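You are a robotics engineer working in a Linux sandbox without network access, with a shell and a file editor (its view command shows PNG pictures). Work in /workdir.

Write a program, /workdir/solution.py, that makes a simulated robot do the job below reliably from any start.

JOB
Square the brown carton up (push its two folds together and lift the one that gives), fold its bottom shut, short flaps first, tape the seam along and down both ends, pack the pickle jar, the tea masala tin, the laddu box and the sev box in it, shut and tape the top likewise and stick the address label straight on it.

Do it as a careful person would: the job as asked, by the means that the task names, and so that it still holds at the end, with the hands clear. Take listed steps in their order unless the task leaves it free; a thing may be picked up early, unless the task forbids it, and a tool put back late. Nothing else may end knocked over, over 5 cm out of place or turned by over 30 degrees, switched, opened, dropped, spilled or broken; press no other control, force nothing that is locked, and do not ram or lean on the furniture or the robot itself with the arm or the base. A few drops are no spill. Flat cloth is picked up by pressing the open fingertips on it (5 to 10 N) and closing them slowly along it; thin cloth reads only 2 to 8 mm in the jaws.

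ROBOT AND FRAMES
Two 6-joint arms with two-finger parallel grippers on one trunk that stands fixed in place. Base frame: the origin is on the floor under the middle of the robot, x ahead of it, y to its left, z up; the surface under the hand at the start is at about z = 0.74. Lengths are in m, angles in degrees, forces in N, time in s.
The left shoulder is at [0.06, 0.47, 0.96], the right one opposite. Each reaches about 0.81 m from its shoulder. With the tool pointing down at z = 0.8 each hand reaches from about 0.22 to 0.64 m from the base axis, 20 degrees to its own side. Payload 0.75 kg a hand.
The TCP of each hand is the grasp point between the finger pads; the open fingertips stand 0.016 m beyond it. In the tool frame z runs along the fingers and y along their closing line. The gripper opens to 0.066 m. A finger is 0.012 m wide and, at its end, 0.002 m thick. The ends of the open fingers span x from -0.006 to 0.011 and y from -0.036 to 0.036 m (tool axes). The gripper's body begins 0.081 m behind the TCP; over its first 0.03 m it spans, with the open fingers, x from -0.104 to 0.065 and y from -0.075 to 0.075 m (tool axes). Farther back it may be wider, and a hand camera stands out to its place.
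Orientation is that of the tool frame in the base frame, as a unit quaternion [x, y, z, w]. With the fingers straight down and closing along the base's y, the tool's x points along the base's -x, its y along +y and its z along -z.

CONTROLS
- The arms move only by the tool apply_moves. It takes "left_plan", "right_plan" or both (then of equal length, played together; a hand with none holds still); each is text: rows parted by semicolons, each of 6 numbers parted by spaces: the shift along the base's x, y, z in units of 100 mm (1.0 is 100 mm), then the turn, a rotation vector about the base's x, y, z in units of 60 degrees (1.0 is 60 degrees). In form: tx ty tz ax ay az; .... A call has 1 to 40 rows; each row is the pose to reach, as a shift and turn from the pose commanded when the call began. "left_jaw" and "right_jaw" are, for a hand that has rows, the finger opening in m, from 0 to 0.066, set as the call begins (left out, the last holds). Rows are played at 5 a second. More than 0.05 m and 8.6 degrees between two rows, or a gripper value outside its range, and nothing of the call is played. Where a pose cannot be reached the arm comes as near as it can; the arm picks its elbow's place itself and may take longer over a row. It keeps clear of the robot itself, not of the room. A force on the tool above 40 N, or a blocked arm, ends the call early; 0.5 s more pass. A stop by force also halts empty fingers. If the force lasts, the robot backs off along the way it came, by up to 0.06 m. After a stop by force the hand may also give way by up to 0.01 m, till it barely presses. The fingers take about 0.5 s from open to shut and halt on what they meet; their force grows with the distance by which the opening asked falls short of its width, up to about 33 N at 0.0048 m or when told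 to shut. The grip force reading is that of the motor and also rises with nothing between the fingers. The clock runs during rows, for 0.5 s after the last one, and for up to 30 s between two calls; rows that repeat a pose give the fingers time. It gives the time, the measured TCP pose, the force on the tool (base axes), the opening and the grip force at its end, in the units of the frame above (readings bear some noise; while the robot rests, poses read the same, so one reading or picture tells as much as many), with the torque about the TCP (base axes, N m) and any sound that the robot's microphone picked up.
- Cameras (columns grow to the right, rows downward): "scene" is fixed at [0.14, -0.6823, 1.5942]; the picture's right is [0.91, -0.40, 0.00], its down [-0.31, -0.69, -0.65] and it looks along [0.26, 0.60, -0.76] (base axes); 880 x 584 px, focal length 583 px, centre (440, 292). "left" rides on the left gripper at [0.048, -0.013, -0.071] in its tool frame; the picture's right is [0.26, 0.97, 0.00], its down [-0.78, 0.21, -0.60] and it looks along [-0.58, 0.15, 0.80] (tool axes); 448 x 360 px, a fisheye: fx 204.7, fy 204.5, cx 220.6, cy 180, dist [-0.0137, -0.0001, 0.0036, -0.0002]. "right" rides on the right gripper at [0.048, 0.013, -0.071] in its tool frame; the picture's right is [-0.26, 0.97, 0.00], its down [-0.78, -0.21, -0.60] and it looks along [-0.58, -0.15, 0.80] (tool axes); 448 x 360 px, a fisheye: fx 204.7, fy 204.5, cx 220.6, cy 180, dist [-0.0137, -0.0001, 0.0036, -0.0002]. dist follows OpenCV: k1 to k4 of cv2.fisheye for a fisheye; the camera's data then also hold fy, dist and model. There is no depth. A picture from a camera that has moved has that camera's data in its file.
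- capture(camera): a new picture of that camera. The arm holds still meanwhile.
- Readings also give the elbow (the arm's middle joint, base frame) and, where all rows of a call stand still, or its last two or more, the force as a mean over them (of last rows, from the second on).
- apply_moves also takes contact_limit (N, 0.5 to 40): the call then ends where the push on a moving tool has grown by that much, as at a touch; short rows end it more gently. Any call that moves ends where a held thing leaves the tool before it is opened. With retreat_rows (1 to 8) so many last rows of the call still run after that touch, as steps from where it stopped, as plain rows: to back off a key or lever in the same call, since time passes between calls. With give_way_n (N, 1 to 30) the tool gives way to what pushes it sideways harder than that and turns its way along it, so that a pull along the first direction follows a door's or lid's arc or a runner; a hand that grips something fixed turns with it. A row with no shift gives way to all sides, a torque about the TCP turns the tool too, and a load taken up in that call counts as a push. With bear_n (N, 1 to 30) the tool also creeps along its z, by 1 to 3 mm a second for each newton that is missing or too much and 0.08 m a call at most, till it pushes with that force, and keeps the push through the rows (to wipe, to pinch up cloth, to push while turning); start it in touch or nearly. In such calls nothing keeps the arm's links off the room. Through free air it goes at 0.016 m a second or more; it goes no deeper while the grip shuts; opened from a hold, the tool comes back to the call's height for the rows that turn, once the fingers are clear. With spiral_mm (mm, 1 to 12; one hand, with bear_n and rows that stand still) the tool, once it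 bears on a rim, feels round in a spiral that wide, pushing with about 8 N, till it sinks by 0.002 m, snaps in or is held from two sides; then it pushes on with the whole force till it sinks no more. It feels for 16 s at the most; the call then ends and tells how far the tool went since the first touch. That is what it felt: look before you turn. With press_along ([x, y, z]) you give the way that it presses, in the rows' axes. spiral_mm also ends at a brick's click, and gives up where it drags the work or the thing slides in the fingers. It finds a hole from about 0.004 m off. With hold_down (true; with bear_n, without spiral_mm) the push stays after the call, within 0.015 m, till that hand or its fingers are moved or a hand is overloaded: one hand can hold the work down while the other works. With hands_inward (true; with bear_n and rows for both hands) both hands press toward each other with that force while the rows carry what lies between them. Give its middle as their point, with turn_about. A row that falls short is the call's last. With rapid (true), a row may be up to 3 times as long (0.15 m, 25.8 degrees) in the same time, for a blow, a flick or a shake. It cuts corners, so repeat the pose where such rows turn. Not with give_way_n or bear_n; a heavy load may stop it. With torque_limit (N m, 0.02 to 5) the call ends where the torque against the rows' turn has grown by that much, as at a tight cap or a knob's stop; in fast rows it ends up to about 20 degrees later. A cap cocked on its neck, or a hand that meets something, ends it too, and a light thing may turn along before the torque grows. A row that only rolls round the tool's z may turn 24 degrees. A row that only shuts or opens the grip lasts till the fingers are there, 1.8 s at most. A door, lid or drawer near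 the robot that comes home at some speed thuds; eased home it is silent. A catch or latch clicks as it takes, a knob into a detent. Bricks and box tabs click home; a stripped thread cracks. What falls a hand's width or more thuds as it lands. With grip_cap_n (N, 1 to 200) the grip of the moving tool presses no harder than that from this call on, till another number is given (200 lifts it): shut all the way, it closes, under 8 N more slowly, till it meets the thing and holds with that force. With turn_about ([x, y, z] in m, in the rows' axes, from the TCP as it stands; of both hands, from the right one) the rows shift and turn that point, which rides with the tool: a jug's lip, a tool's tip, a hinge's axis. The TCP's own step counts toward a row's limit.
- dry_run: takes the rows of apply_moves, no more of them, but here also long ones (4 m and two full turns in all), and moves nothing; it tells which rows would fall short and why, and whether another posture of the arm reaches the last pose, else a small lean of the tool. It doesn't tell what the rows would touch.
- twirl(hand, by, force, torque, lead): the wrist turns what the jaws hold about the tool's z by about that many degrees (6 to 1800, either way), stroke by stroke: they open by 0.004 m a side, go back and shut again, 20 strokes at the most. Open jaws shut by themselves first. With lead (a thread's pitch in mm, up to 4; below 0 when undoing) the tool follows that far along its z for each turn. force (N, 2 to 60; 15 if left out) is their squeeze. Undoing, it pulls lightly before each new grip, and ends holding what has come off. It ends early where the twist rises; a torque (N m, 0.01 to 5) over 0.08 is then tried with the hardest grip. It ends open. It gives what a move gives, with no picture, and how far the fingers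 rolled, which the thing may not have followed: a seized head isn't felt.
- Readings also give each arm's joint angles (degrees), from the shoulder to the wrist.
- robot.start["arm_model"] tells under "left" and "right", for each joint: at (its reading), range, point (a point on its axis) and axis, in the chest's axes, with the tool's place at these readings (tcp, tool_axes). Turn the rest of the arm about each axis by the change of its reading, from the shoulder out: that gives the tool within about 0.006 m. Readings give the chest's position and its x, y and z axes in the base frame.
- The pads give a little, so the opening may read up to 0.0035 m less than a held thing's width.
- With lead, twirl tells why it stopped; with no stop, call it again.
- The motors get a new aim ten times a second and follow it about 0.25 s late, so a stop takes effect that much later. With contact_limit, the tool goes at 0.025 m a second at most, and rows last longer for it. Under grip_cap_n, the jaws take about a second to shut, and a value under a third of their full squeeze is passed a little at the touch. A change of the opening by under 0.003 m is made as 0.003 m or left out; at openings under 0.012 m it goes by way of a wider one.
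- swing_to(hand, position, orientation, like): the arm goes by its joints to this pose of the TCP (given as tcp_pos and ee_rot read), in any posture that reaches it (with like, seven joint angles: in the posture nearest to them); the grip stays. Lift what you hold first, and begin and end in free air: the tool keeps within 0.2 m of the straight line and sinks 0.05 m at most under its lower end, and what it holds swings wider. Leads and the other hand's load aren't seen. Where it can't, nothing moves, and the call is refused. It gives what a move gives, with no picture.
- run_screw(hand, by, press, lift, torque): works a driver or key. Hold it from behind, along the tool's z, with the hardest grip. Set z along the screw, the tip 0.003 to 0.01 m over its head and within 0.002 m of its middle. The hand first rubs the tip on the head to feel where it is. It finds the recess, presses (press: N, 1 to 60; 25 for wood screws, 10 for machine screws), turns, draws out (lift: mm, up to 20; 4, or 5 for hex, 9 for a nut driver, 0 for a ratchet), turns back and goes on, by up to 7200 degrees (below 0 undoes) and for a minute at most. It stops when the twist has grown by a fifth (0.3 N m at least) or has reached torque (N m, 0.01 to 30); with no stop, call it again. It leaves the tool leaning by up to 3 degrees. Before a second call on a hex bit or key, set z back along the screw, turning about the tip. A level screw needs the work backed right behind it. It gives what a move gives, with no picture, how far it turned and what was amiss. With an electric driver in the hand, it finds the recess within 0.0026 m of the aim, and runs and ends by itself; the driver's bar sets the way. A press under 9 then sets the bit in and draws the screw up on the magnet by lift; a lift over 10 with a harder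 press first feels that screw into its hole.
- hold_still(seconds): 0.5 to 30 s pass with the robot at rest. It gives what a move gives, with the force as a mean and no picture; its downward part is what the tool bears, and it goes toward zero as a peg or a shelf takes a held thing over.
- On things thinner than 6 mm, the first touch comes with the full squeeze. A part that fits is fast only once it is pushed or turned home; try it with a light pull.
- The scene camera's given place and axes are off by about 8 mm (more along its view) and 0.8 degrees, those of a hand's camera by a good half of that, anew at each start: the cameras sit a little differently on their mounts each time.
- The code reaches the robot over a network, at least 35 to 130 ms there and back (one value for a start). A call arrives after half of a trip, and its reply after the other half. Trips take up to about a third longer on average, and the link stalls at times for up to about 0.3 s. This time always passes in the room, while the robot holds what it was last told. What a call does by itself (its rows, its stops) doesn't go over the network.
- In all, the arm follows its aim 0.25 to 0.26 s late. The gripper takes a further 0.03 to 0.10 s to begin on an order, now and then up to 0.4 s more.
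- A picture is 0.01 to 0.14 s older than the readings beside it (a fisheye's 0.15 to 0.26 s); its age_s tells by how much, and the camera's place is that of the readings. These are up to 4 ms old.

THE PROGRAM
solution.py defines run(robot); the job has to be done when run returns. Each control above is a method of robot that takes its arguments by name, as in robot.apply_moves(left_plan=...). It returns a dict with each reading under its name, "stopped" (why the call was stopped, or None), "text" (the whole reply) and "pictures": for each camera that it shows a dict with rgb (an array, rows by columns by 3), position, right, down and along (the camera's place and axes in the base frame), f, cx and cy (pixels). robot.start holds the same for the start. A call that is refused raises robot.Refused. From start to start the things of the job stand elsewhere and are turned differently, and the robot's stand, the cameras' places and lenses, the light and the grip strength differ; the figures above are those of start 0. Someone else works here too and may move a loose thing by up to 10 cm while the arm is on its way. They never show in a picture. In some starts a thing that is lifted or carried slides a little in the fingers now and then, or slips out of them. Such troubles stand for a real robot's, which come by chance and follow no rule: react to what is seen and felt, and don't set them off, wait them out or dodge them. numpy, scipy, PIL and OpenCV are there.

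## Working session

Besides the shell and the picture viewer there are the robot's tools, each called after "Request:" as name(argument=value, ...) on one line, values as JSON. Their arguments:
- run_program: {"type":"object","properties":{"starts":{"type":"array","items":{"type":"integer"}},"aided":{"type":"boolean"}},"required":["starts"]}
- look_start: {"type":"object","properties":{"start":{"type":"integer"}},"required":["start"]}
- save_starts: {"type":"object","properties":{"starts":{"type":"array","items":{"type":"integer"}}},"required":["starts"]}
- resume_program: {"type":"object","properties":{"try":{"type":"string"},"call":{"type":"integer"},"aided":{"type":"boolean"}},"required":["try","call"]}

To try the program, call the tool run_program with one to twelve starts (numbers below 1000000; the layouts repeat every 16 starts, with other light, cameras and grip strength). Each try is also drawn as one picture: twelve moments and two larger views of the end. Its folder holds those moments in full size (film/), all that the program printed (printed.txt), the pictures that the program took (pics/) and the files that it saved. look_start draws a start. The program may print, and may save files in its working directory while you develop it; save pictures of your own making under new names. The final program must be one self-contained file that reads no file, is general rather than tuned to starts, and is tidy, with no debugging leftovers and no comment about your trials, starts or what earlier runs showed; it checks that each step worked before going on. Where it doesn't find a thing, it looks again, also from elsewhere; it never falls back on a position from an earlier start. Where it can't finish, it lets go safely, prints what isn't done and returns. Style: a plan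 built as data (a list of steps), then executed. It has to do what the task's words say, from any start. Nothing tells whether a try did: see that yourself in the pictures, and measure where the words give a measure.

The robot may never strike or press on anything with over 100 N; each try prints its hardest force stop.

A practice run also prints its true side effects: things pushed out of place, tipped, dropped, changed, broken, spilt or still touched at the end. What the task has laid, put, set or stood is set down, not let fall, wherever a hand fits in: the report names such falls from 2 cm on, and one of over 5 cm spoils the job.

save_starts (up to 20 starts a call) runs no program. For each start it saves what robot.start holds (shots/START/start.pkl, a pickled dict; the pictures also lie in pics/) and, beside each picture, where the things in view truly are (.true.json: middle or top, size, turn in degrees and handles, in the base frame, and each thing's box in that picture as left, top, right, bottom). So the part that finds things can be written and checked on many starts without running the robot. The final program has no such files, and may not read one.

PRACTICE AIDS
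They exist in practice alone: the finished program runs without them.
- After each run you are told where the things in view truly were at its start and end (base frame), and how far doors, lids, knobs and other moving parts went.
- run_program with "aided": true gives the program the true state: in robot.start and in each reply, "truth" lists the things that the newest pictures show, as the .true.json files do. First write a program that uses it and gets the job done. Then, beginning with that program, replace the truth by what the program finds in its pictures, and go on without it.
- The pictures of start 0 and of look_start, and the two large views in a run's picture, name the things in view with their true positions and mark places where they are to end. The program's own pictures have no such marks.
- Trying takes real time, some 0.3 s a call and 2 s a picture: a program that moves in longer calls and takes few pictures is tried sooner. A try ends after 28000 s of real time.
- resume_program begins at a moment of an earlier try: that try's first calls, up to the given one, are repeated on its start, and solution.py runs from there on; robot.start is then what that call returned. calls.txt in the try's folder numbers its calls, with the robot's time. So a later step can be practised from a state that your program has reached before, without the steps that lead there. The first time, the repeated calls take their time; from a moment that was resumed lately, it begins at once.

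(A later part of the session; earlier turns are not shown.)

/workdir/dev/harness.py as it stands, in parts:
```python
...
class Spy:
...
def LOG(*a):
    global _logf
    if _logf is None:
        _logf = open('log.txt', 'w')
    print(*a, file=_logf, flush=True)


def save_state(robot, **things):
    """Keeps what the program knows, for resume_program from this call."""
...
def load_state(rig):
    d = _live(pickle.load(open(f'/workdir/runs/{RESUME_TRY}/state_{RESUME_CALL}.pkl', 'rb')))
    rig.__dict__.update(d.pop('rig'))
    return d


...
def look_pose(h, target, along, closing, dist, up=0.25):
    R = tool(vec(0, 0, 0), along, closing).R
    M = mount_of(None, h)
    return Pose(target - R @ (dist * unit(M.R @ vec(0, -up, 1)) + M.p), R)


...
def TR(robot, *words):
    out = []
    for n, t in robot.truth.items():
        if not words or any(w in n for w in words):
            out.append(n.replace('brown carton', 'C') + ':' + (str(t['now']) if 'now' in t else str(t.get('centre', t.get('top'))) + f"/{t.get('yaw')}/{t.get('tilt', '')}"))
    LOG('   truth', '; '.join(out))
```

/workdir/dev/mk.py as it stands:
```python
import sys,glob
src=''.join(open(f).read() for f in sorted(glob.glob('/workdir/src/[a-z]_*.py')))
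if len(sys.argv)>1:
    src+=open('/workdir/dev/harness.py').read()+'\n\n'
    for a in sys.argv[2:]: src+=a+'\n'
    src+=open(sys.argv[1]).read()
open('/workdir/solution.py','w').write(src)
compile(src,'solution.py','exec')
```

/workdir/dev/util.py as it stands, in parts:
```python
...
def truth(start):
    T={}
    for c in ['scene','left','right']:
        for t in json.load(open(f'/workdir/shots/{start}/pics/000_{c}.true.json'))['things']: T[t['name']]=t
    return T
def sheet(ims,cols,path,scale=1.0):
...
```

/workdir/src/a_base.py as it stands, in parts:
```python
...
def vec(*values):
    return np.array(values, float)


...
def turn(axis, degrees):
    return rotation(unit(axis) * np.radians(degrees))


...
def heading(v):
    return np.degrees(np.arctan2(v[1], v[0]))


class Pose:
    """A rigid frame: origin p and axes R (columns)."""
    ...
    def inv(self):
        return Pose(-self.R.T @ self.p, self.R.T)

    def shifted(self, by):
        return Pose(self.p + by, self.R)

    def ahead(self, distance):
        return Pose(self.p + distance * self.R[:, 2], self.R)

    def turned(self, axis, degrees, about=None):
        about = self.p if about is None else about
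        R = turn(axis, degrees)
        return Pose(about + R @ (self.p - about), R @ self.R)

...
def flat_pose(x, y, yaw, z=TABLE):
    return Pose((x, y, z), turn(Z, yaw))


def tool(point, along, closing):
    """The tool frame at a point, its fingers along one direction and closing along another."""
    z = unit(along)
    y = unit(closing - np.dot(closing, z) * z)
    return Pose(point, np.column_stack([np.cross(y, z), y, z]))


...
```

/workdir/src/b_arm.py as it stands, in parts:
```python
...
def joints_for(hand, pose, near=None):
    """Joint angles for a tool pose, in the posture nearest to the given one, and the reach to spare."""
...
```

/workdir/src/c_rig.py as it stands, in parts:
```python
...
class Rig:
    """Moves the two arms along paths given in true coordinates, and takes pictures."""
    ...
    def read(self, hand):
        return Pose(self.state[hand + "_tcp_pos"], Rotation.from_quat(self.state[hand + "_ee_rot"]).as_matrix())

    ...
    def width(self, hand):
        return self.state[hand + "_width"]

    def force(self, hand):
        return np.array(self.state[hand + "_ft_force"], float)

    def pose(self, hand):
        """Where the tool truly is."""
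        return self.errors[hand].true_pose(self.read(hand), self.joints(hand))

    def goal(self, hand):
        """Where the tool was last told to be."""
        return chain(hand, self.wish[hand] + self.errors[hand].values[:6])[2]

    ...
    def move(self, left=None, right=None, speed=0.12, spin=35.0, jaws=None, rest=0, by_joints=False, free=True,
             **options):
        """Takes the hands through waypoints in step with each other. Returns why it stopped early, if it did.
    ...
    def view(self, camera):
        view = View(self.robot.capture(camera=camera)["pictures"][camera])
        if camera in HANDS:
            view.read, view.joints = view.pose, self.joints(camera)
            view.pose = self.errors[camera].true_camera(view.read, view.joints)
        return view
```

```bash
cd /workdir; cut -c1-200 $(ls -d runs/* | tail -1)/log.txt | sed 's/array//g';  cd dev; python3 show.py -k scene -c 3
```

```text
   mv 47 ('l', [5, 12, -1, 1, 0, 1], [-8, 22, 14]) ('r', [3, -15, -8, -2, 1, 0], [-2, -17, -2])
[[-171.3, 5.2, 3.4], [175.5, 1.9, 23.4]]
   truth C inside:[0.361, 0.056, 0.813]/-91.0/; C left wall:8.0
== state saved at call 49  t 79.6
   mv 50 ('l', [7, 17, -1, 1, 0, 1], [-9, 27, 17]) ('r', [8, -21, -6, -2, 0, 0], [-4, -24, 2])
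[[-170.5, 7.4, 3.0], [175.7, 7.2, 26.9]]
   truth C inside:[0.364, 0.055, 0.813]/-90.0/; C left wall:9.2
== state saved at call 52  t 81.3
   mv 53 ('l', [7, 10, -1, 1, 0, 1], [4, 6, 2]) ('r', [5, -12, -5, -1, 0, -1], [4, -8, -2])
[[-171.0, 7.3, 3.5], [174.3, 4.3, 34.5]]
   truth C inside:[0.363, 0.055, 0.813]/-91.0/; C left wall:12.4
== state saved at call 55  t 83.2
   mv 56 ('l', [5, 11, -1, 1, 0, 1], [-2, 12, 0]) ('r', [4, -10, -4, -1, 0, -1], [3, -8, 0])
[[-170.8, 4.9, 3.5], [170.2, 3.4, 65.2]]
   truth C inside:[0.361, 0.062, 0.822]/-91.0/; C left wall:12.5
== state saved at call 58  t 85.8
   mv 59 ('l', [11, 19, -3, 1, 0, 1], [-4, 22, 12]) ('r', [9, -4, 11, 1, -1, -1], [-1, -8, 7])
[[-150.1, 11.5, 1.0], [137.1, 9.7, 121.8]]
   truth C inside:[0.368, 0.033, 0.814]/-91.0/; C left wall:57.1
== state saved at call 61  t 88.9
  [62] stopped: stopped in row 5 (left hand): the force on the tool passed its limit at 40 N (the readings are from after the stop); the commanded pose is now the measured one
[[-136.3, 14.8, 1.2], [122.0, 11.9, 136.7]]
   truth C inside:[0.37, 0.018, 0.814]/-91.0/; C left wall:70.7
== state saved at call 64  t 90.5
  [65] stopped: stopped in row 15 (left hand): the force on the tool passed its limit at 40 N (the readings are from after the stop); the commanded pose is now the measured one
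[[-72.5, 12.5, 29.0], [79.7, 12.2, 132.6]]
   truth C inside:[0.367, -0.055, 0.828]/-90.0/; C left wall:122.9
== state saved at call 67  t 94.3
   mv 68 ('r', [2, 7, 31, 3, -2, -1], [2, 4, 16])
[[-72.3, 12.7, 28.4], [126.1, 3.3, 141.5]]
   truth C inside:[0.357, -0.06, 0.813]/-89.0/; C left wall:101.5
[[-72.4, 12.6, 28.1], [127.4, 3.3, 141.6]]
   truth C inside:[0.357, -0.06, 0.813]/-89.0/; C left wall:101.2
/workdir/runs/015_start1 8
```

View /workdir/tmp/a.png

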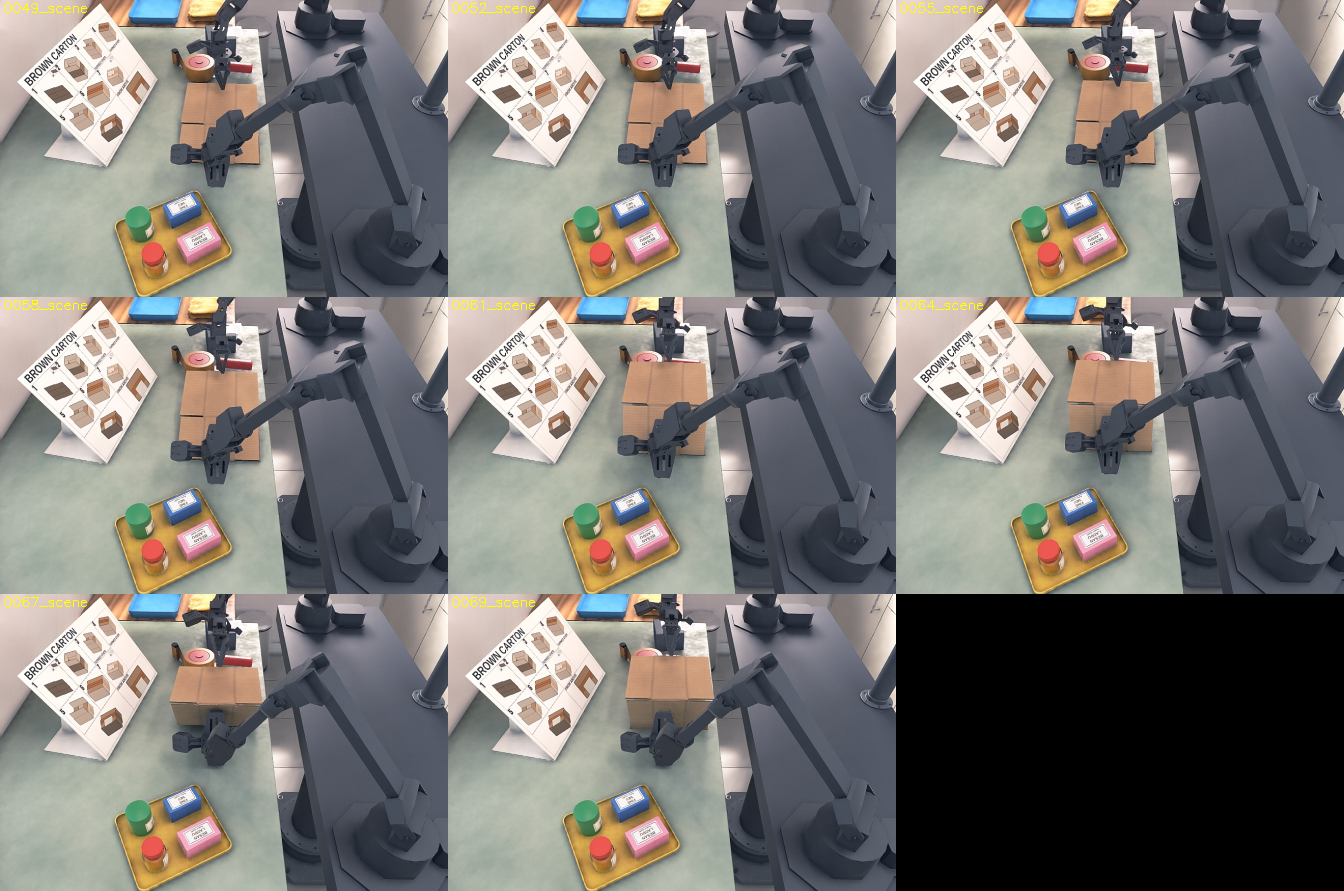

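```bash
cd /workdir
cat > dev/e_5.py <<'E'
def run(robot):
    robot=Spy(robot); rig=Rig(robot); S=load_state(rig); C=S['C']
    G=flat_pose(0.446,-0.28,-7,0.769)@Pose((0.139,-0.055,0))
    rig.move(right=look_pose('right',G@vec(-0.1,0.04,0),vec(0.25,0,-1),Y,0.2),by_joints=True,speed=0.2,rest=2); rig.view('right')
    rig.move(right=look_pose('right',G@vec(-0.04,0.02,0),vec(0.1,0.2,-1),Y,0.14),by_joints=True,speed=0.2,rest=2); rig.view('right')
    t=robot.truth['red tape gun']; LOG(t)
    G=flat_pose(*t['centre'][:2],t['yaw'],0.769)@Pose((0.139,-0.055,0))
    rig.move(left=look_pose('left',G@vec(-0.1,0.04,0.04),vec(0,-1,-0.8),X,0.27),right=tool(G@vec(-0.2,0.038,0.12),-Z,G.R[:,1]),by_joints=True,speed=0.2,rest=2)
    rig.view('left')
    H=tool(G@vec(-0.195,0.038,-0.001),-Z,G.R[:,1])
    rig.move(right=H.shifted(Z*0.04),rest=1,jaws={'right':0.05}); rig.move(right=H,speed=0.05,rest=1)
    rig.view('right');rig.view('left')
    save_state(robot,rig=rig,C=C,G=G)
    rig.state=robot.hold_still(seconds=1); LOG('F0',rig.force('right'),rig.state['right_torque'])
    rig.move(jaws={'right':0},rest=5,free=False); LOG('w',rig.width('right'),rig.state['right_grip_force'])
    rig.view('right'); TR(robot,'gun')
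    rig.move(right=H.shifted(Z*0.03),speed=0.04,rest=2); rig.view('right');rig.view('left'); LOG(robot.truth['red tape gun'])
    rig.move(right=H.shifted(Z*0.12),speed=0.06,rest=2); rig.view('right');rig.view('left'); LOG(robot.truth['red tape gun'])
    rig.state=robot.hold_still(seconds=3); LOG('F1',rig.force('right'),rig.state['right_torque'],rig.width('right'))
    rig.view('right');rig.view('scene'); LOG(robot.truth['red tape gun'])
    save_state(robot,rig=rig,C=C,G=G)
E
python3 dev/mk.py dev/e_5.py 'RESUME_CALL=39' "RESUME_TRY='013_start1'"
```

```text
(no output)
```

Request:
resume_program(try="013_start1", call=39, aided=true)

```text
start 1: the program crashed; ended at 70 s after 4 calls; force stops 0; side effects: none; picture: runs/016_start1/film.png
truly, at the start (base frame, m): brown carton middle [0.427, 0.05, 0.742], turned -91.0 degrees; pickle jar middle [0.53, 0.464, 0.78], turned -54.0 degrees; brown carton inside top [0.384, 0.051, 0.813], turned -91.0 degrees; tea masala tin middle [0.576, 0.379, 0.779], turned -68.0 degrees; laddu box middle [0.44, 0.415, 0.764], turned -59.0 degrees; sev box middle [0.486, 0.33, 0.766], turned -59.0 degrees; address label middle [0.382, -0.46, 0.815], turned -82.0 degrees; brown carton back bottom flap middle [0.34, -0.088, 0.751], turned to 0.0 degrees (shut 90.0, open 0.0); brown carton front bottom flap middle [0.343, 0.052, 0.742], turned to 0.0 degrees (shut 90.0, open 0.0); brown carton back wall middle [0.424, -0.09, 0.751], turned to 178.0 degrees (shut 90.0, open 0.0); brown carton left bottom flap middle [0.347, 0.087, 0.748], turned to 0.0 degrees (shut 90.0, open 0.0); brown carton left wall middle [0.427, 0.085, 0.748], turned to 2.0 degrees (shut 90.0, open 0.0); brown carton back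 top flap middle [0.508, -0.091, 0.751], turned to 0.0 degrees (shut 90.0, open 0.0); brown carton front top flap middle [0.51, 0.049, 0.742], turned to 0.0 degrees (shut 90.0, open 0.0); brown carton left top flap middle [0.507, 0.084, 0.748], turned to 0.0 degrees (shut 90.0, open 0.0); yellow tray middle [0.505, 0.395, 0.746], turned -62.0 degrees
truly, at the end (base frame, m): brown carton middle [0.398, 0.059, 0.742], turned -90.0 degrees; pickle jar middle [0.53, 0.464, 0.78], turned -54.0 degrees; brown carton inside top [0.356, 0.059, 0.813], turned -90.0 degrees; tea masala tin middle [0.576, 0.379, 0.779], turned -68.0 degrees; laddu box middle [0.44, 0.415, 0.764], turned -59.0 degrees; sev box middle [0.486, 0.33, 0.766], turned -59.0 degrees; address label middle [0.382, -0.46, 0.815], turned -82.0 degrees; red tape gun middle [0.446, -0.28, 0.769], turned -7.0 degrees; label feeder middle [0.408, -0.457, 0.777], turned -82.0 degrees; brown carton back top flap middle [0.481, -0.082, 0.751], turned to 0.0 degrees (shut 90.0, open 0.0); brown carton back wall middle [0.397, -0.081, 0.751], turned to 178.0 degrees (shut 90.0, open 0.0); yellow tray middle [0.505, 0.395, 0.746], turned -62.0 degrees; brown carton back bottom flap middle [0.314, -0.081, 0.751], turned to 0.0 degrees (shut 90.0, open 0.0); leaflet middle [0.766, -0.044, 0.873], turned -101.0 degrees; brown carton front top flap middle [0.482, 0.058, 0.742], turned to 0.1 degrees (shut 90.0, open 0.0); folded yellow t-shirt middle [0.487, -0.755, 0.75], turned -91.0 degrees
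truly, parts that move: brown carton back bottom flap turns from 90 (shut) to 0 (open) degrees: 0 at the start, 0 to 0 on the way, 0 at the end; brown carton front bottom flap turns from 90 (shut) to 0 (open) degrees: 0 at the start, 0 to 0.1 on the way, 0.1 at the end; brown carton back wall turns from 90 (shut) to 0 (open) degrees: 178 at the start, 178 to 178 on the way, 178 at the end; brown carton left bottom flap turns from 90 (shut) to 0 (open) degrees: 0 at the start, 0 to 0 on the way, 0 at the end; brown carton left wall turns from 90 (shut) to 0 (open) degrees: 2 at the start, 2 to 2 on the way, 2 at the end; brown carton back top flap turns from 90 (shut) to 0 (open) degrees: 0 at the start, 0 to 0 on the way, 0 at the end; brown carton front top flap turns from 90 (shut) to 0 (open) degrees: 0 at the start, 0 to 0.1 on the way, 0.1 at the end; brown carton left top flap turns from 90 (shut) to 0 (open) degrees: 0 at the start, 0 to 0 on the way, 0 at the end
Traceback (most recent call last):
  File "solution.py", line 698, in run
    rig.move(left=look_pose('left',G@vec(-0.1,0.04,0.04),vec(0,-1,-0.8),X,0.27),right=tool(G@vec(-0.2,0.038,0.12),-Z,G.R[:,1]),by_joints=True,speed=0.2,rest=2)
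    ~~~~~~~~^^^^^^^^^^^^^^^^^^^^^^^^^^^^^^^^^^^^^^^^^^^^^^^^^^^^^^^^^^^^^^^^^^^^^^^^^^^^^^^^^^^^^^^^^^^^^^^^^^^^^^^^^^^^^^^^^^^^^^^^^^^^^^^^^^^^^^^^^^^^^^^^^^^
  File "solution.py", line 271, in move
    rows = self._orders(self._paced(ways, min(speed / 5, 0.04), min(spin / 5, 7.0), by_joints))
                        ~~~~~~~~~~~^^^^^^^^^^^^^^^^^^^^^^^^^^^^^^^^^^^^^^^^^^^^^^^^^^^^^^^^^^^
  File "solution.py", line 317, in _paced
    raise Failure(f"the {hand} arm can't follow its path {q.round(0)} {spare:.3f}")
<run_path>.Failure: the left arm can't follow its path [ 47.  71.  19.  40.  55. -56.] 0.002
```

```bash
cd /workdir; cut -c1-300 $(ls -d runs/* | tail -1)/log.txt | sed 's/array//g';  cd dev; python3 show.py -c 4
```

```text
   mv 40 ('r', [-2, -1, 3, 1, 0, 0], [3, 2, -1])
   mv 42 ('r', [-1, 2, -1, 1, 0, 0], [-4, 0, 1])
{'name': 'red tape gun', 'centre': [0.446, -0.28, 0.769], 'size': [0.307, 0.125, 0.058], 'yaw': -7.0, 'tilt': 0, 'foot_top_z': [0.74, 0.798], 'handles': [[0.351, -0.285, 0.769]]}
/workdir/runs/016_start1 2
```

View /workdir/tmp/a.png

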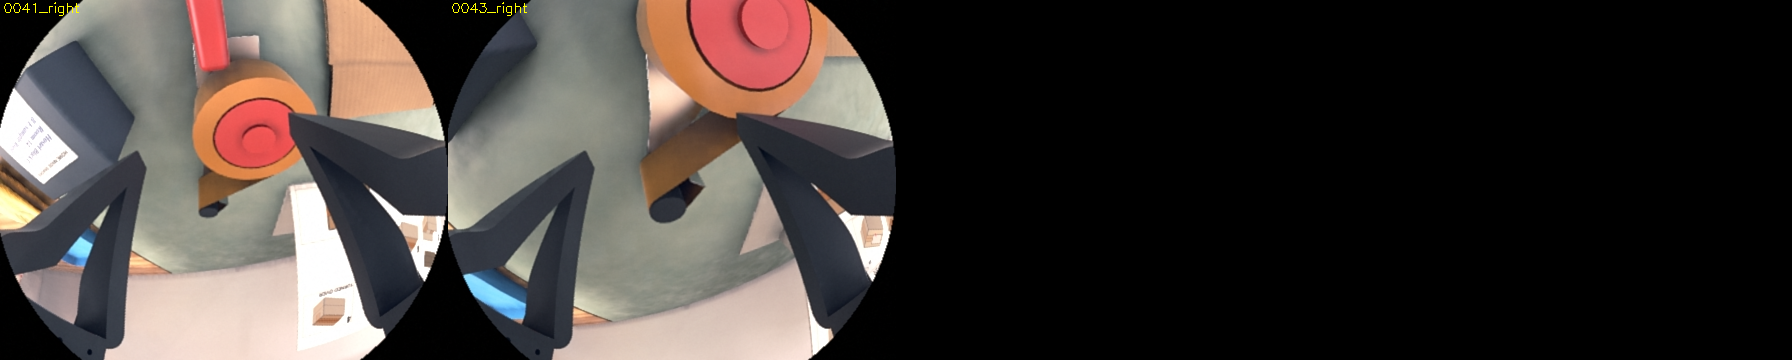

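```bash
cd /workdir; python3 - <<'E'
s=open('dev/e_5.py').read()
a=s.index("    rig.move(right=look_pose"); b=s.index("    rig.move(left=look_pose")
s=s[:a]+s[b:]
s=s.replace("vec(0,-1,-0.8),X,0.27)","vec(0.3,-1,-0.35),X,0.27)")
open('dev/e_5.py','w').write(s)
E
cat > dev/chk.py <<'E'
from calfit import *
exec(open('dev/harness.py').read())
G=flat_pose(0.446,-0.28,-7,0.769)@Pose((0.139,-0.055,0))
for c in (X,-X):
  P=look_pose('left',G@vec(-0.1,0.04,0.04),vec(0.3,-1,-0.35),c,0.27); print(P.p,P.R[:,0],joints_for('left',P))
E
cd dev; python3 chk.py; cd ..; python3 dev/mk.py dev/e_5.py 'RESUME_CALL=39' "RESUME_TRY='013_start1'"
```

```text
[ 0.4223 -0.1236  0.8145] [ 0.      0.3304 -0.9439] (array([  53.25  ,   57.4732,   72.5985,  135.4425,   27.6011, -150.9559]), np.float64(0.08482273863651668))
[ 0.4464 -0.1522  0.9167] [ 0.     -0.3304  0.9439] (array([53.0102, 52.6377, 59.8045, 97.9148, 19.3877, 69.4664]), np.float64(0.05362176447801936))
```

```bash
cd /workdir; sed -i 's/vec(0.3,-1,-0.35),X,0.27)/vec(0.3,-1,-0.45),X,0.33).shifted(Z*0.03)/' dev/e_5.py; python3 dev/mk.py dev/e_5.py 'RESUME_CALL=39' "RESUME_TRY='013_start1'"
```

```text
(no output)
```

Request:
resume_program(try="013_start1", call=39, aided=true)

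```text
start 1: the program ran to its end; ended at 86 s after 18 calls; force stops 0; side effects: tape gun was pushed out of place; tape gun is still touched; picture: runs/017_start1/film.png
truly, at the start (base frame, m): brown carton middle [0.427, 0.05, 0.742], turned -91.0 degrees; pickle jar middle [0.53, 0.464, 0.78], turned -54.0 degrees; brown carton inside top [0.384, 0.051, 0.813], turned -91.0 degrees; tea masala tin middle [0.576, 0.379, 0.779], turned -68.0 degrees; laddu box middle [0.44, 0.415, 0.764], turned -59.0 degrees; sev box middle [0.486, 0.33, 0.766], turned -59.0 degrees; address label middle [0.382, -0.46, 0.815], turned -82.0 degrees; brown carton back bottom flap middle [0.34, -0.088, 0.751], turned to 0.0 degrees (shut 90.0, open 0.0); brown carton front bottom flap middle [0.343, 0.052, 0.742], turned to 0.0 degrees (shut 90.0, open 0.0); brown carton back wall middle [0.424, -0.09, 0.751], turned to 178.0 degrees (shut 90.0, open 0.0); brown carton left bottom flap middle [0.347, 0.087, 0.748], turned to 0.0 degrees (shut 90.0, open 0.0); brown carton left wall middle [0.427, 0.085, 0.748], turned to 2.0 degrees (shut 90.0, open 0.0); brown carton back top flap middle [0.508, -0.091, 0.751], turned to 0.0 degrees (shut 90.0, open 0.0); brown carton front top flap middle [0.51, 0.049, 0.742], turned to 0.0 degrees (shut 90.0, open 0.0); brown carton left top flap middle [0.507, 0.084, 0.748], turned to 0.0 degrees (shut 90.0, open 0.0); yellow tray middle [0.505, 0.395, 0.746], turned -62.0 degrees
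truly, at the end (base frame, m): brown carton middle [0.398, 0.059, 0.742], turned -90.0 degrees; pickle jar middle [0.53, 0.464, 0.78], turned -54.0 degrees; brown carton inside top [0.356, 0.059, 0.813], turned -90.0 degrees; tea masala tin middle [0.576, 0.379, 0.779], turned -68.0 degrees; laddu box middle [0.44, 0.415, 0.764], turned -59.0 degrees; sev box middle [0.486, 0.33, 0.766], turned -59.0 degrees; address label middle [0.382, -0.46, 0.815], turned -82.0 degrees; red tape gun middle [0.441, -0.285, 0.85], turned -9.0 degrees; brown carton back wall middle [0.397, -0.081, 0.751], turned to 178.0 degrees (shut 90.0, open 0.0); brown carton right wall middle [0.397, -0.117, 0.744], turned to 2.0 degrees (shut 90.0, open 0.0); brown carton back top flap middle [0.481, -0.082, 0.751], turned to 0.0 degrees (shut 90.0, open 0.0); brown carton right top flap middle [0.477, -0.117, 0.744], turned to 0.0 degrees (shut 90.0, open 0.0); brown carton back bottom flap middle [0.314, -0.081, 0.751], turned to 0.0 degrees (shut 90.0, open 0.0); brown carton right bottom flap middle [0.317, -0.116, 0.744], turned to -0.0 degrees (shut 90.0, open 0.0); brown carton front top flap middle [0.482, 0.058, 0.742], turned to 0.1 degrees (shut 90.0, open 0.0); brown carton front bottom flap middle [0.314, 0.059, 0.742], turned to 0.1 degrees (shut 90.0, open 0.0)
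truly, parts that move: brown carton back bottom flap turns from 90 (shut) to 0 (open) degrees: 0 at the start, 0 to 0 on the way, 0 at the end; brown carton front bottom flap turns from 90 (shut) to 0 (open) degrees: 0 at the start, 0 to 0.1 on the way, 0.1 at the end; brown carton back wall turns from 90 (shut) to 0 (open) degrees: 178 at the start, 178 to 178 on the way, 178 at the end; brown carton left bottom flap turns from 90 (shut) to 0 (open) degrees: 0 at the start, 0 to 0 on the way, 0 at the end; brown carton left wall turns from 90 (shut) to 0 (open) degrees: 2 at the start, 2 to 2 on the way, 2 at the end; brown carton back top flap turns from 90 (shut) to 0 (open) degrees: 0 at the start, 0 to 0 on the way, 0 at the end; brown carton front top flap turns from 90 (shut) to 0 (open) degrees: 0 at the start, 0 to 0.1 on the way, 0.1 at the end; brown carton left top flap turns from 90 (shut) to 0 (open) degrees: 0 at the start, 0 to 0 on the way, 0 at the end
```

```bash
cd /workdir; cut -c1-300 $(ls -d runs/* | tail -1)/log.txt | sed 's/array//g';  cd dev; python3 show.py -c 4
```

```text
   mv 40 ('l', [0, -1, -8, 0, 0, 0], [-2, 3, 2]) ('r', [-3, 1, 5, 1, 0, 0], [3, 3, -2])
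   mv 42 ('r', [-2, -2, -1, 0, 0, 0], [2, 0, 2])
   mv 43 ('r', [-1, -1, -1, 0, 0, 0], [-2, -1, 2])
== state saved at call 45  t 73.4
F0 [-2.   0.1  1.8] [-0.04, 0.06, -0.03]
   mv 47 ('r', [1, 0, 0, 0, 0, 0], [-3, -1, 5])
w 0.0221 24.9
   truth red tape gun:[0.445, -0.284, 0.769]/-5.0/0
   mv 49 ('r', [3, 1, -1, 0, 0, 1], [0, -1, -6])
{'name': 'red tape gun', 'centre': [0.449, -0.285, 0.789], 'size': [0.307, 0.125, 0.058], 'yaw': -7.0, 'tilt': 8, 'foot_top_z': [0.737, 0.84], 'handles': [[0.356, -0.291, 0.803]]}
   mv 52 ('r', [-2, 1, -1, 0, 0, -1], [0, -1, -6])
{'name': 'red tape gun', 'centre': [0.44, -0.286, 0.849], 'size': [0.307, 0.125, 0.058], 'yaw': -9.0, 'tilt': 36, 'foot_top_z': [0.735, 0.963], 'handles': [[0.363, -0.291, 0.904]]}
F1 [ 1.1  0.6 -5.6] [-0.03, 0.11, -0.03] 0.0218
{'name': 'red tape gun', 'centre': [0.441, -0.285, 0.85], 'size': [0.307, 0.125, 0.058], 'yaw': -9.0, 'tilt': 36, 'foot_top_z': [0.735, 0.965], 'handles': [[0.364, -0.29, 0.905]]}
== state saved at call 57  t 85.9
/workdir/runs/017_start1 10
```

View /workdir/tmp/a.png

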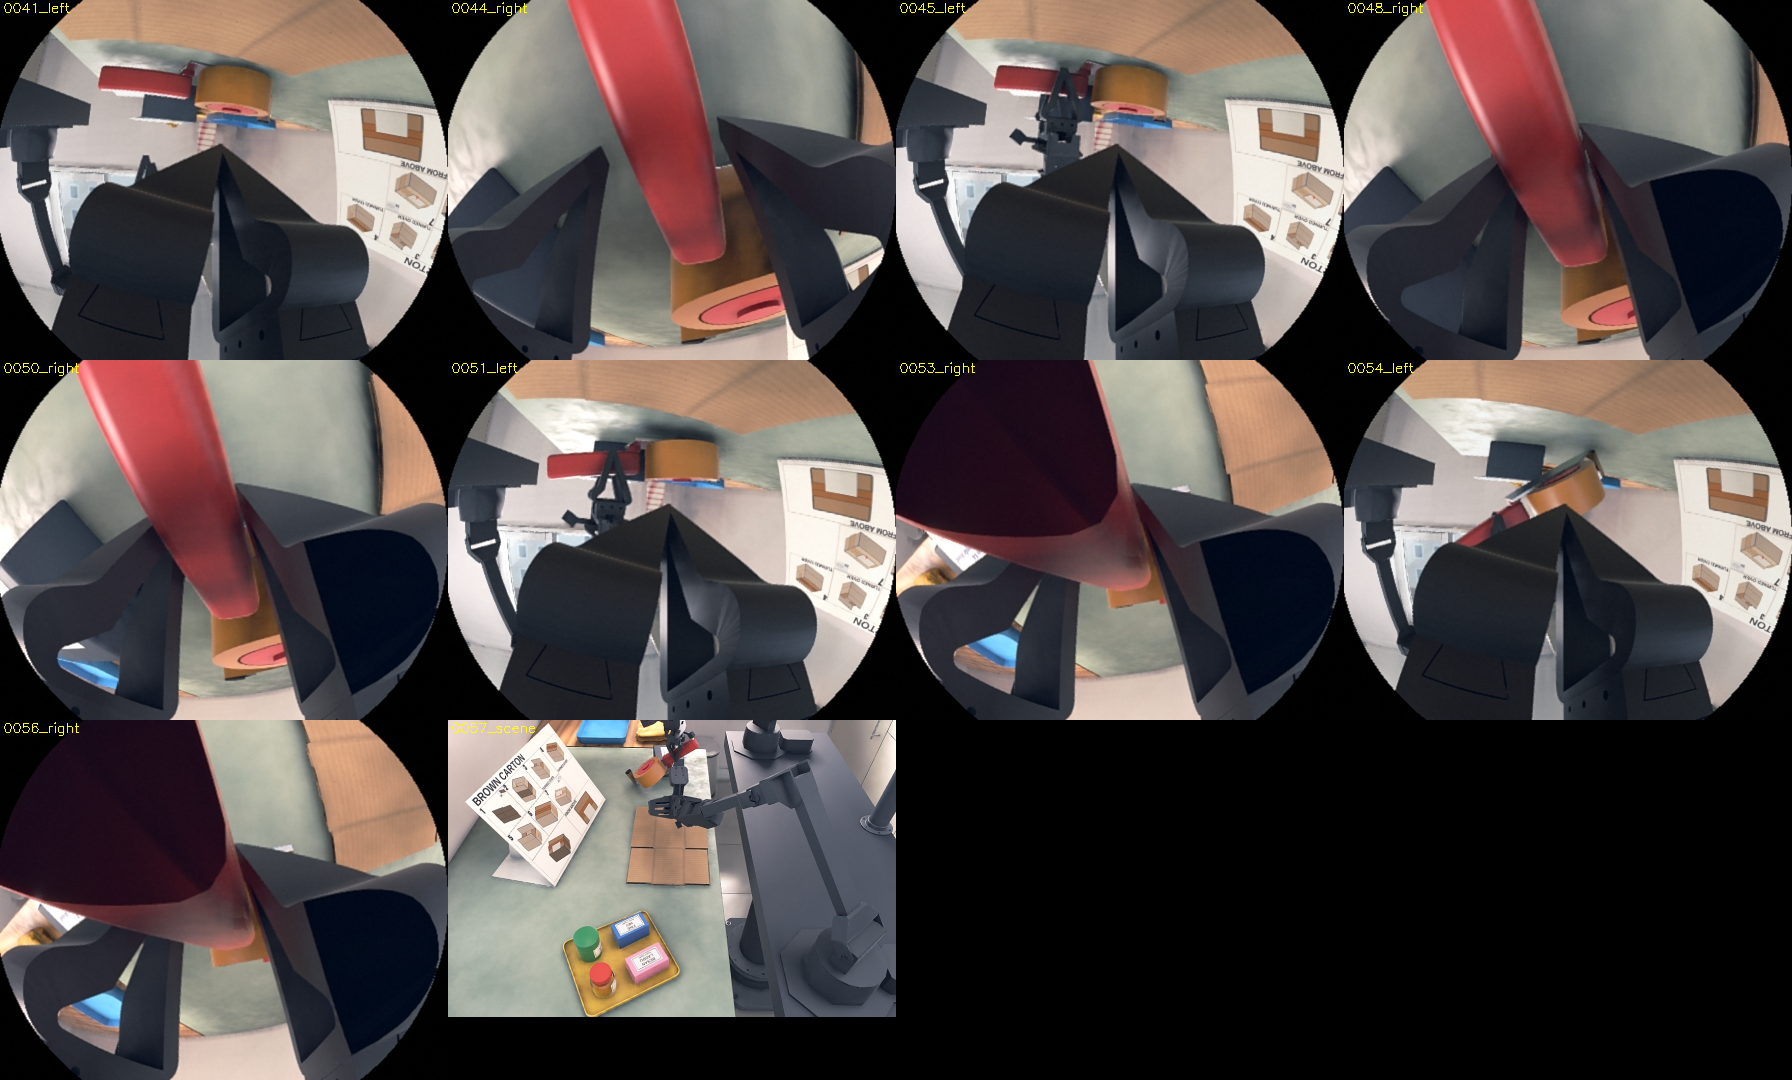

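```bash
cd /workdir
cat > dev/e_5.py <<'E'
def run(robot):
    robot=Spy(robot); rig=Rig(robot); S=load_state(rig); C=S['C']; G=S['G']
    def gun():
        rig.view('right'); t=robot.truth['red tape gun']; T=rig.pose('right')
        h=T.inv()@np.array(t['handles'][0]); c=T.inv()@np.array(t['centre']); d=c-h
        LOG('  gun: handle',(h*1000).round(0),'dir',(d*1000).round(0),'phi',np.degrees(np.arctan2(-d[0],d[2])).round(0),'tilt',t['tilt'],'foot',t['foot_top_z'][0],'w',rig.width('right'),'F',rig.force('right'),rig.state['right_torque'],rig.state['right_grip_force'])
    H=tool(G@vec(-0.183,0.037,-0.009),-Z,G.R[:,1])
    rig.move(left=rig.goal('left').shifted(vec(-0.02,0.06,0.08)))
    rig.move(right=H,speed=0.04,rest=1)
    rig.move(jaws={'right':0},rest=5,free=False); gun()
    for dz in (0.03,0.1,0.18,0.24):
        rig.move(right=H.shifted(Z*dz),speed=0.06,rest=2); gun()
    rig.view('left'); rig.view('scene')
    rig.move(right=H.shifted(Z*0.22),speed=0.03,rest=3); gun()
    rig.move(right=H.shifted(Z*0.24),speed=0.03,rest=3); gun()
    save_state(robot,rig=rig,C=C,G=G)
    T=H.shifted(Z*0.24)
    for a in (-20,-40,-60,-80):
        rig.move(right=T.turned(G.R[:,1],a).shifted(vec(0.001*-a,0.001*-a,0)),speed=0.06,rest=2); gun()
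    rig.view('left'); rig.view('scene')
    save_state(robot,rig=rig,C=C,G=G)
    T=rig.goal('right')
    for a in (20,40,60,80):
        rig.move(right=T.turned(G.R[:,0],a),speed=0.06,rest=2); gun()
    rig.view('left'); rig.view('scene')
E
python3 dev/mk.py dev/e_5.py 'RESUME_CALL=45' "RESUME_TRY='017_start1'"
```

```text
(no output)
```

Request:
resume_program(try="017_start1", call=45, aided=true)

```text
start 1: the program crashed; ended at 101 s after 30 calls; force stops 0; side effects: tape gun is still touched; picture: runs/018_start1/film.png
truly, at the start (base frame, m): brown carton middle [0.427, 0.05, 0.742], turned -91.0 degrees; pickle jar middle [0.53, 0.464, 0.78], turned -54.0 degrees; brown carton inside top [0.384, 0.051, 0.813], turned -91.0 degrees; tea masala tin middle [0.576, 0.379, 0.779], turned -68.0 degrees; laddu box middle [0.44, 0.415, 0.764], turned -59.0 degrees; sev box middle [0.486, 0.33, 0.766], turned -59.0 degrees; address label middle [0.382, -0.46, 0.815], turned -82.0 degrees; brown carton back bottom flap middle [0.34, -0.088, 0.751], turned to 0.0 degrees (shut 90.0, open 0.0); brown carton front bottom flap middle [0.343, 0.052, 0.742], turned to 0.0 degrees (shut 90.0, open 0.0); brown carton back wall middle [0.424, -0.09, 0.751], turned to 178.0 degrees (shut 90.0, open 0.0); brown carton left bottom flap middle [0.347, 0.087, 0.748], turned to 0.0 degrees (shut 90.0, open 0.0); brown carton left wall middle [0.427, 0.085, 0.748], turned to 2.0 degrees (shut 90.0, open 0.0); brown carton back top flap middle [0.508, -0.091, 0.751], turned to 0.0 degrees (shut 90.0, open 0.0); brown carton front top flap middle [0.51, 0.049, 0.742], turned to 0.0 degrees (shut 90.0, open 0.0); brown carton left top flap middle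 [0.507, 0.084, 0.748], turned to 0.0 degrees (shut 90.0, open 0.0); yellow tray middle [0.505, 0.395, 0.746], turned -62.0 degrees
truly, at the end (base frame, m): brown carton middle [0.398, 0.059, 0.742], turned -90.0 degrees; pickle jar middle [0.53, 0.464, 0.78], turned -54.0 degrees; brown carton inside top [0.356, 0.059, 0.813], turned -90.0 degrees; tea masala tin middle [0.576, 0.379, 0.779], turned -68.0 degrees; laddu box middle [0.44, 0.415, 0.764], turned -59.0 degrees; sev box middle [0.486, 0.33, 0.766], turned -59.0 degrees; address label middle [0.382, -0.46, 0.815], turned -82.0 degrees; red tape gun middle [0.511, -0.22, 1.041], turned -26.0 degrees; brown carton back wall middle [0.397, -0.081, 0.751], turned to 178.0 degrees (shut 90.0, open 0.0); brown carton back bottom flap middle [0.314, -0.081, 0.751], turned to 0.0 degrees (shut 90.0, open 0.0); brown carton left wall middle [0.398, 0.094, 0.748], turned to 2.0 degrees (shut 90.0, open 0.0); brown carton back top flap middle [0.481, -0.082, 0.751], turned to 0.0 degrees (shut 90.0, open 0.0); brown carton front bottom flap middle [0.314, 0.059, 0.742], turned to 0.1 degrees (shut 90.0, open 0.0); brown carton front top flap middle [0.482, 0.058, 0.742], turned to 0.1 degrees (shut 90.0, open 0.0); brown carton left bottom flap middle [0.318, 0.094, 0.748], turned to 0.0 degrees (shut 90.0, open 0.0); brown carton left top flap middle [0.478, 0.093, 0.748], turned to 0.0 degrees (shut 90.0, open 0.0)
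truly, parts that move: brown carton back bottom flap turns from 90 (shut) to 0 (open) degrees: 0 at the start, 0 to 0 on the way, 0 at the end; brown carton front bottom flap turns from 90 (shut) to 0 (open) degrees: 0 at the start, 0 to 0.1 on the way, 0.1 at the end; brown carton back wall turns from 90 (shut) to 0 (open) degrees: 178 at the start, 178 to 178 on the way, 178 at the end; brown carton left bottom flap turns from 90 (shut) to 0 (open) degrees: 0 at the start, 0 to 0 on the way, 0 at the end; brown carton left wall turns from 90 (shut) to 0 (open) degrees: 2 at the start, 2 to 2 on the way, 2 at the end; brown carton back top flap turns from 90 (shut) to 0 (open) degrees: 0 at the start, 0 to 0 on the way, 0 at the end; brown carton front top flap turns from 90 (shut) to 0 (open) degrees: 0 at the start, 0 to 0.1 on the way, 0.1 at the end; brown carton left top flap turns from 90 (shut) to 0 (open) degrees: 0 at the start, 0 to 0 on the way, 0 at the end
Traceback (most recent call last):
  File "solution.py", line 714, in run
    rig.move(right=T.turned(G.R[:,0],a),speed=0.06,rest=2); gun()
    ~~~~~~~~^^^^^^^^^^^^^^^^^^^^^^^^^^^^^^^^^^^^^^^^^^^^^^
  File "solution.py", line 271, in move
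    rows = self._orders(self._paced(ways, min(speed / 5, 0.04), min(spin / 5, 7.0), by_joints))
                        ~~~~~~~~~~~^^^^^^^^^^^^^^^^^^^^^^^^^^^^^^^^^^^^^^^^^^^^^^^^^^^^^^^^^^^
  File "solution.py", line 317, in _paced
    raise Failure(f"the {hand} arm can't follow its path {q.round(0)} {spare:.3f}")
<run_path>.Failure: the right arm can't follow its path [  49.   14.  121. -116.   57. -180.] 0.257
```

```bash
cd /workdir; grep -v ' mv ' $(ls -d runs/* | tail -1)/log.txt | cut -c1-300;  cd dev; python3 show.py -c 3 -k scene -crop 250,0,650,250 -o b;python3 show.py -c 3 -k left -o c; python3 -c "
from util import *
sheet(['/workdir/tmp/b.png','/workdir/tmp/c.png'],1,'/workdir/tmp/a.png')"
```

```text
  gun: handle [53. -7. -8.] dir [-93.  19.   1.] phi 89.0 tilt 0 foot 0.74 w 0.0219 F [-5.1 -0.6  3.3] [0.06, 0.01, 0.06] 24.9
  gun: handle [ 51.  -5. -13.] dir [-93.  16.  13.] phi 82.0 tilt 8 foot 0.736 w 0.0218 F [ 2.4  1.5 -5.8] [-0.06, -0.11, 0.07] 25.3
  gun: handle [ 37.  -6. -28.] dir [-81.  17.  47.] phi 60.0 tilt 31 foot 0.735 w 0.0218 F [-0.2  0.7 -5.8] [-0.02, 0.09, -0.03] 25.4
  gun: handle [ 34.  -5. -31.] dir [-77.  16.  54.] phi 55.0 tilt 36 foot 0.801 w 0.0218 F [ 0.5  0.5 -6.7] [0.02, 0.2, -0.03] 25.3
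  gun: handle [ 34.  -5. -31.] dir [-77.  16.  54.] phi 55.0 tilt 35 foot 0.865 w 0.0218 F [ 0.2 -0.3 -6.5] [-0.02, 0.21, -0.02] 25.1
  gun: handle [ 34.  -5. -32.] dir [-76.  16.  55.] phi 54.0 tilt 35 foot 0.842 w 0.0218 F [ 0.7  0.9 -2.2] [-0.11, 0.36, -0.03] 25.1
  gun: handle [ 34.  -5. -31.] dir [-76.  16.  55.] phi 54.0 tilt 36 foot 0.864 w 0.0218 F [-0.1  0.3 -6.5] [-0.03, 0.2, 0.02] 25.0
== state saved at call 63  t 92.2
  gun: handle [ 34.  -5. -32.] dir [-76.  15.  54.] phi 55.0 tilt 16 foot 0.92 w 0.0218 F [ 5.   3.5 -3.2] [-0.08, 0.4, -0.03] 24.7
  gun: handle [ 33.  -5. -34.] dir [-76.  16.  55.] phi 54.0 tilt 5 foot 0.969 w 0.0218 F [ 1.9  0.1 -1.4] [-0.1, 0.34, -0.08] 25.5
  gun: handle [ 33.  -5. -33.] dir [-76.  16.  54.] phi 55.0 tilt 25 foot 0.932 w 0.0218 F [-0.1  0.  -3.4] [0.02, 0.34, 0.09] 24.8
  gun: handle [ 31.  -6. -34.] dir [-76.  17.  55.] phi 54.0 tilt 45 foot 0.91 w 0.0218 F [-1.3 -2.9 -2.9] [-0.05, 0.31, 0.04] 24.8
== state saved at call 73  t 99.2
  gun: handle [ 30.  -6. -35.] dir [-77.  17.  55.] phi 55.0 tilt 47 foot 0.9 w 0.0218 F [ 2.5  3.6 -5.9] [0.02, 0.14, -0.11] 25.2
/workdir/runs/018_start1 2
/workdir/runs/018_start1 2
```

View /workdir/tmp/a.png

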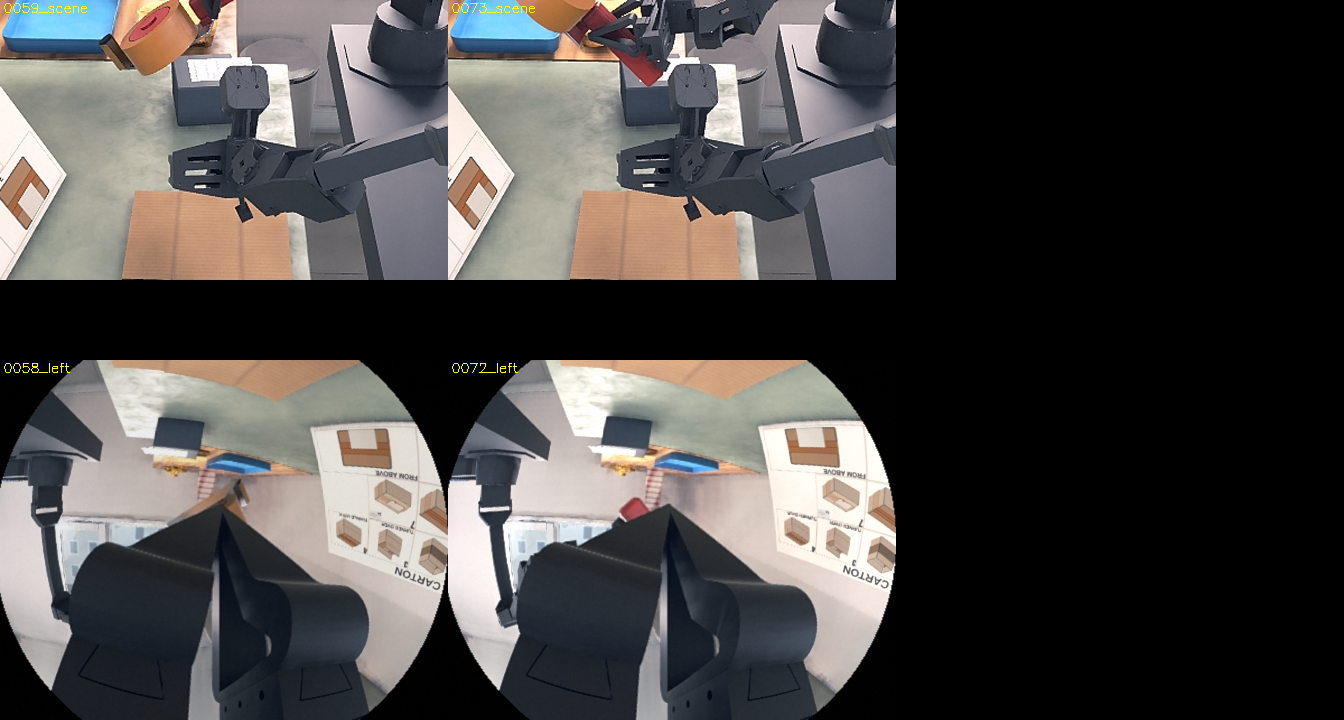

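```bash
cd /workdir
cat > dev/gunlib.py <<'E'
def gun_truth(robot,rig,Gh):
    t=robot.truth['red tape gun']; T=rig.pose('right')
    h=T.inv()@np.array(t['handles'][0]); c=T.inv()@np.array(t['centre']); d=c-h
    e=Gh.R.T@d
    LOG('  gun: handle err',((Gh.inv()@h-vec(-0.233,0.038,0))*1000).round(0),'yaw',round(heading(e)-10.3,1),'pitch',np.degrees(np.arctan2(e[2],e[0])).round(1),'w',rig.width('right'),'F',rig.force('right'),rig.state['right_torque'])
    return h,d
E
cat > dev/e_5.py <<'E'
exec(open('/workdir/dev/gunlib.py').read())
def run(robot):
    robot=Spy(robot); rig=Rig(robot); S=load_state(rig); C=S['C']
    G=flat_pose(0.446,-0.28,-7,0.769)@Pose((0.139,-0.055,0))
    H=G@tool(vec(-0.188,0.038,-0.006),turn(Y,-30)@-Z,-Y)
    Gh=H.inv()@G
    def gun(): rig.view('right'); return gun_truth(robot,rig,Gh)
    LOG(joints_for('right',H))
    rig.move(right=H.ahead(-0.12),by_joints=True,speed=0.2,spin=40,jaws={'right':0.05})
    rig.move(right=H.ahead(-0.04),rest=1); rig.move(right=H,speed=0.05,rest=1); gun()
    rig.move(jaws={'right':0},rest=5,free=False); gun()
    rig.move(right=H.shifted(Z*0.03),speed=0.04,rest=2); gun()
    rig.move(right=H.shifted(Z*0.15),speed=0.08,rest=2); h,d=gun()
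    e=Gh.R.T@d; Gh=Gh@Pose((-0.188,0.038,0),turn(Y,-np.degrees(np.arctan2(e[2],e[0]))))@Pose((0.188,-0.038,0))
    Gh=Gh.shifted(h-Gh@vec(-0.233,0.038,0)); gun()
    def at(p,lean,trav=-X):
        x=-Z*np.cos(np.radians(lean))-trav*np.sin(np.radians(lean)); z=np.cross(Z,trav)
        return Pose(p,np.column_stack([x,np.cross(z,x),z]))@Gh.inv()
    P=vec(0.46,-0.08,0.83)
    LOG(joints_for('right',at(P,0)))
    rig.move(right=rig.goal('right').shifted(Z*0.1))
    rig.move(right=at(P,0),by_joints=True,speed=0.1,spin=25,rest=2); gun(); rig.view('scene')
    save_state(robot,rig=rig,C=C,G=G,Gh=Gh)
    rig.move(right=at(P+Z*0.03,40),speed=0.1,spin=25,rest=2); gun()
    rig.move(right=at(P+Z*0.06,75),speed=0.1,spin=25,rest=2); gun(); rig.view('scene')
    rig.move(right=at(P,0),speed=0.1,spin=25,rest=2); gun()
E
python3 dev/mk.py dev/e_5.py 'RESUME_CALL=39' "RESUME_TRY='013_start1'"
```

```text
(no output)
```

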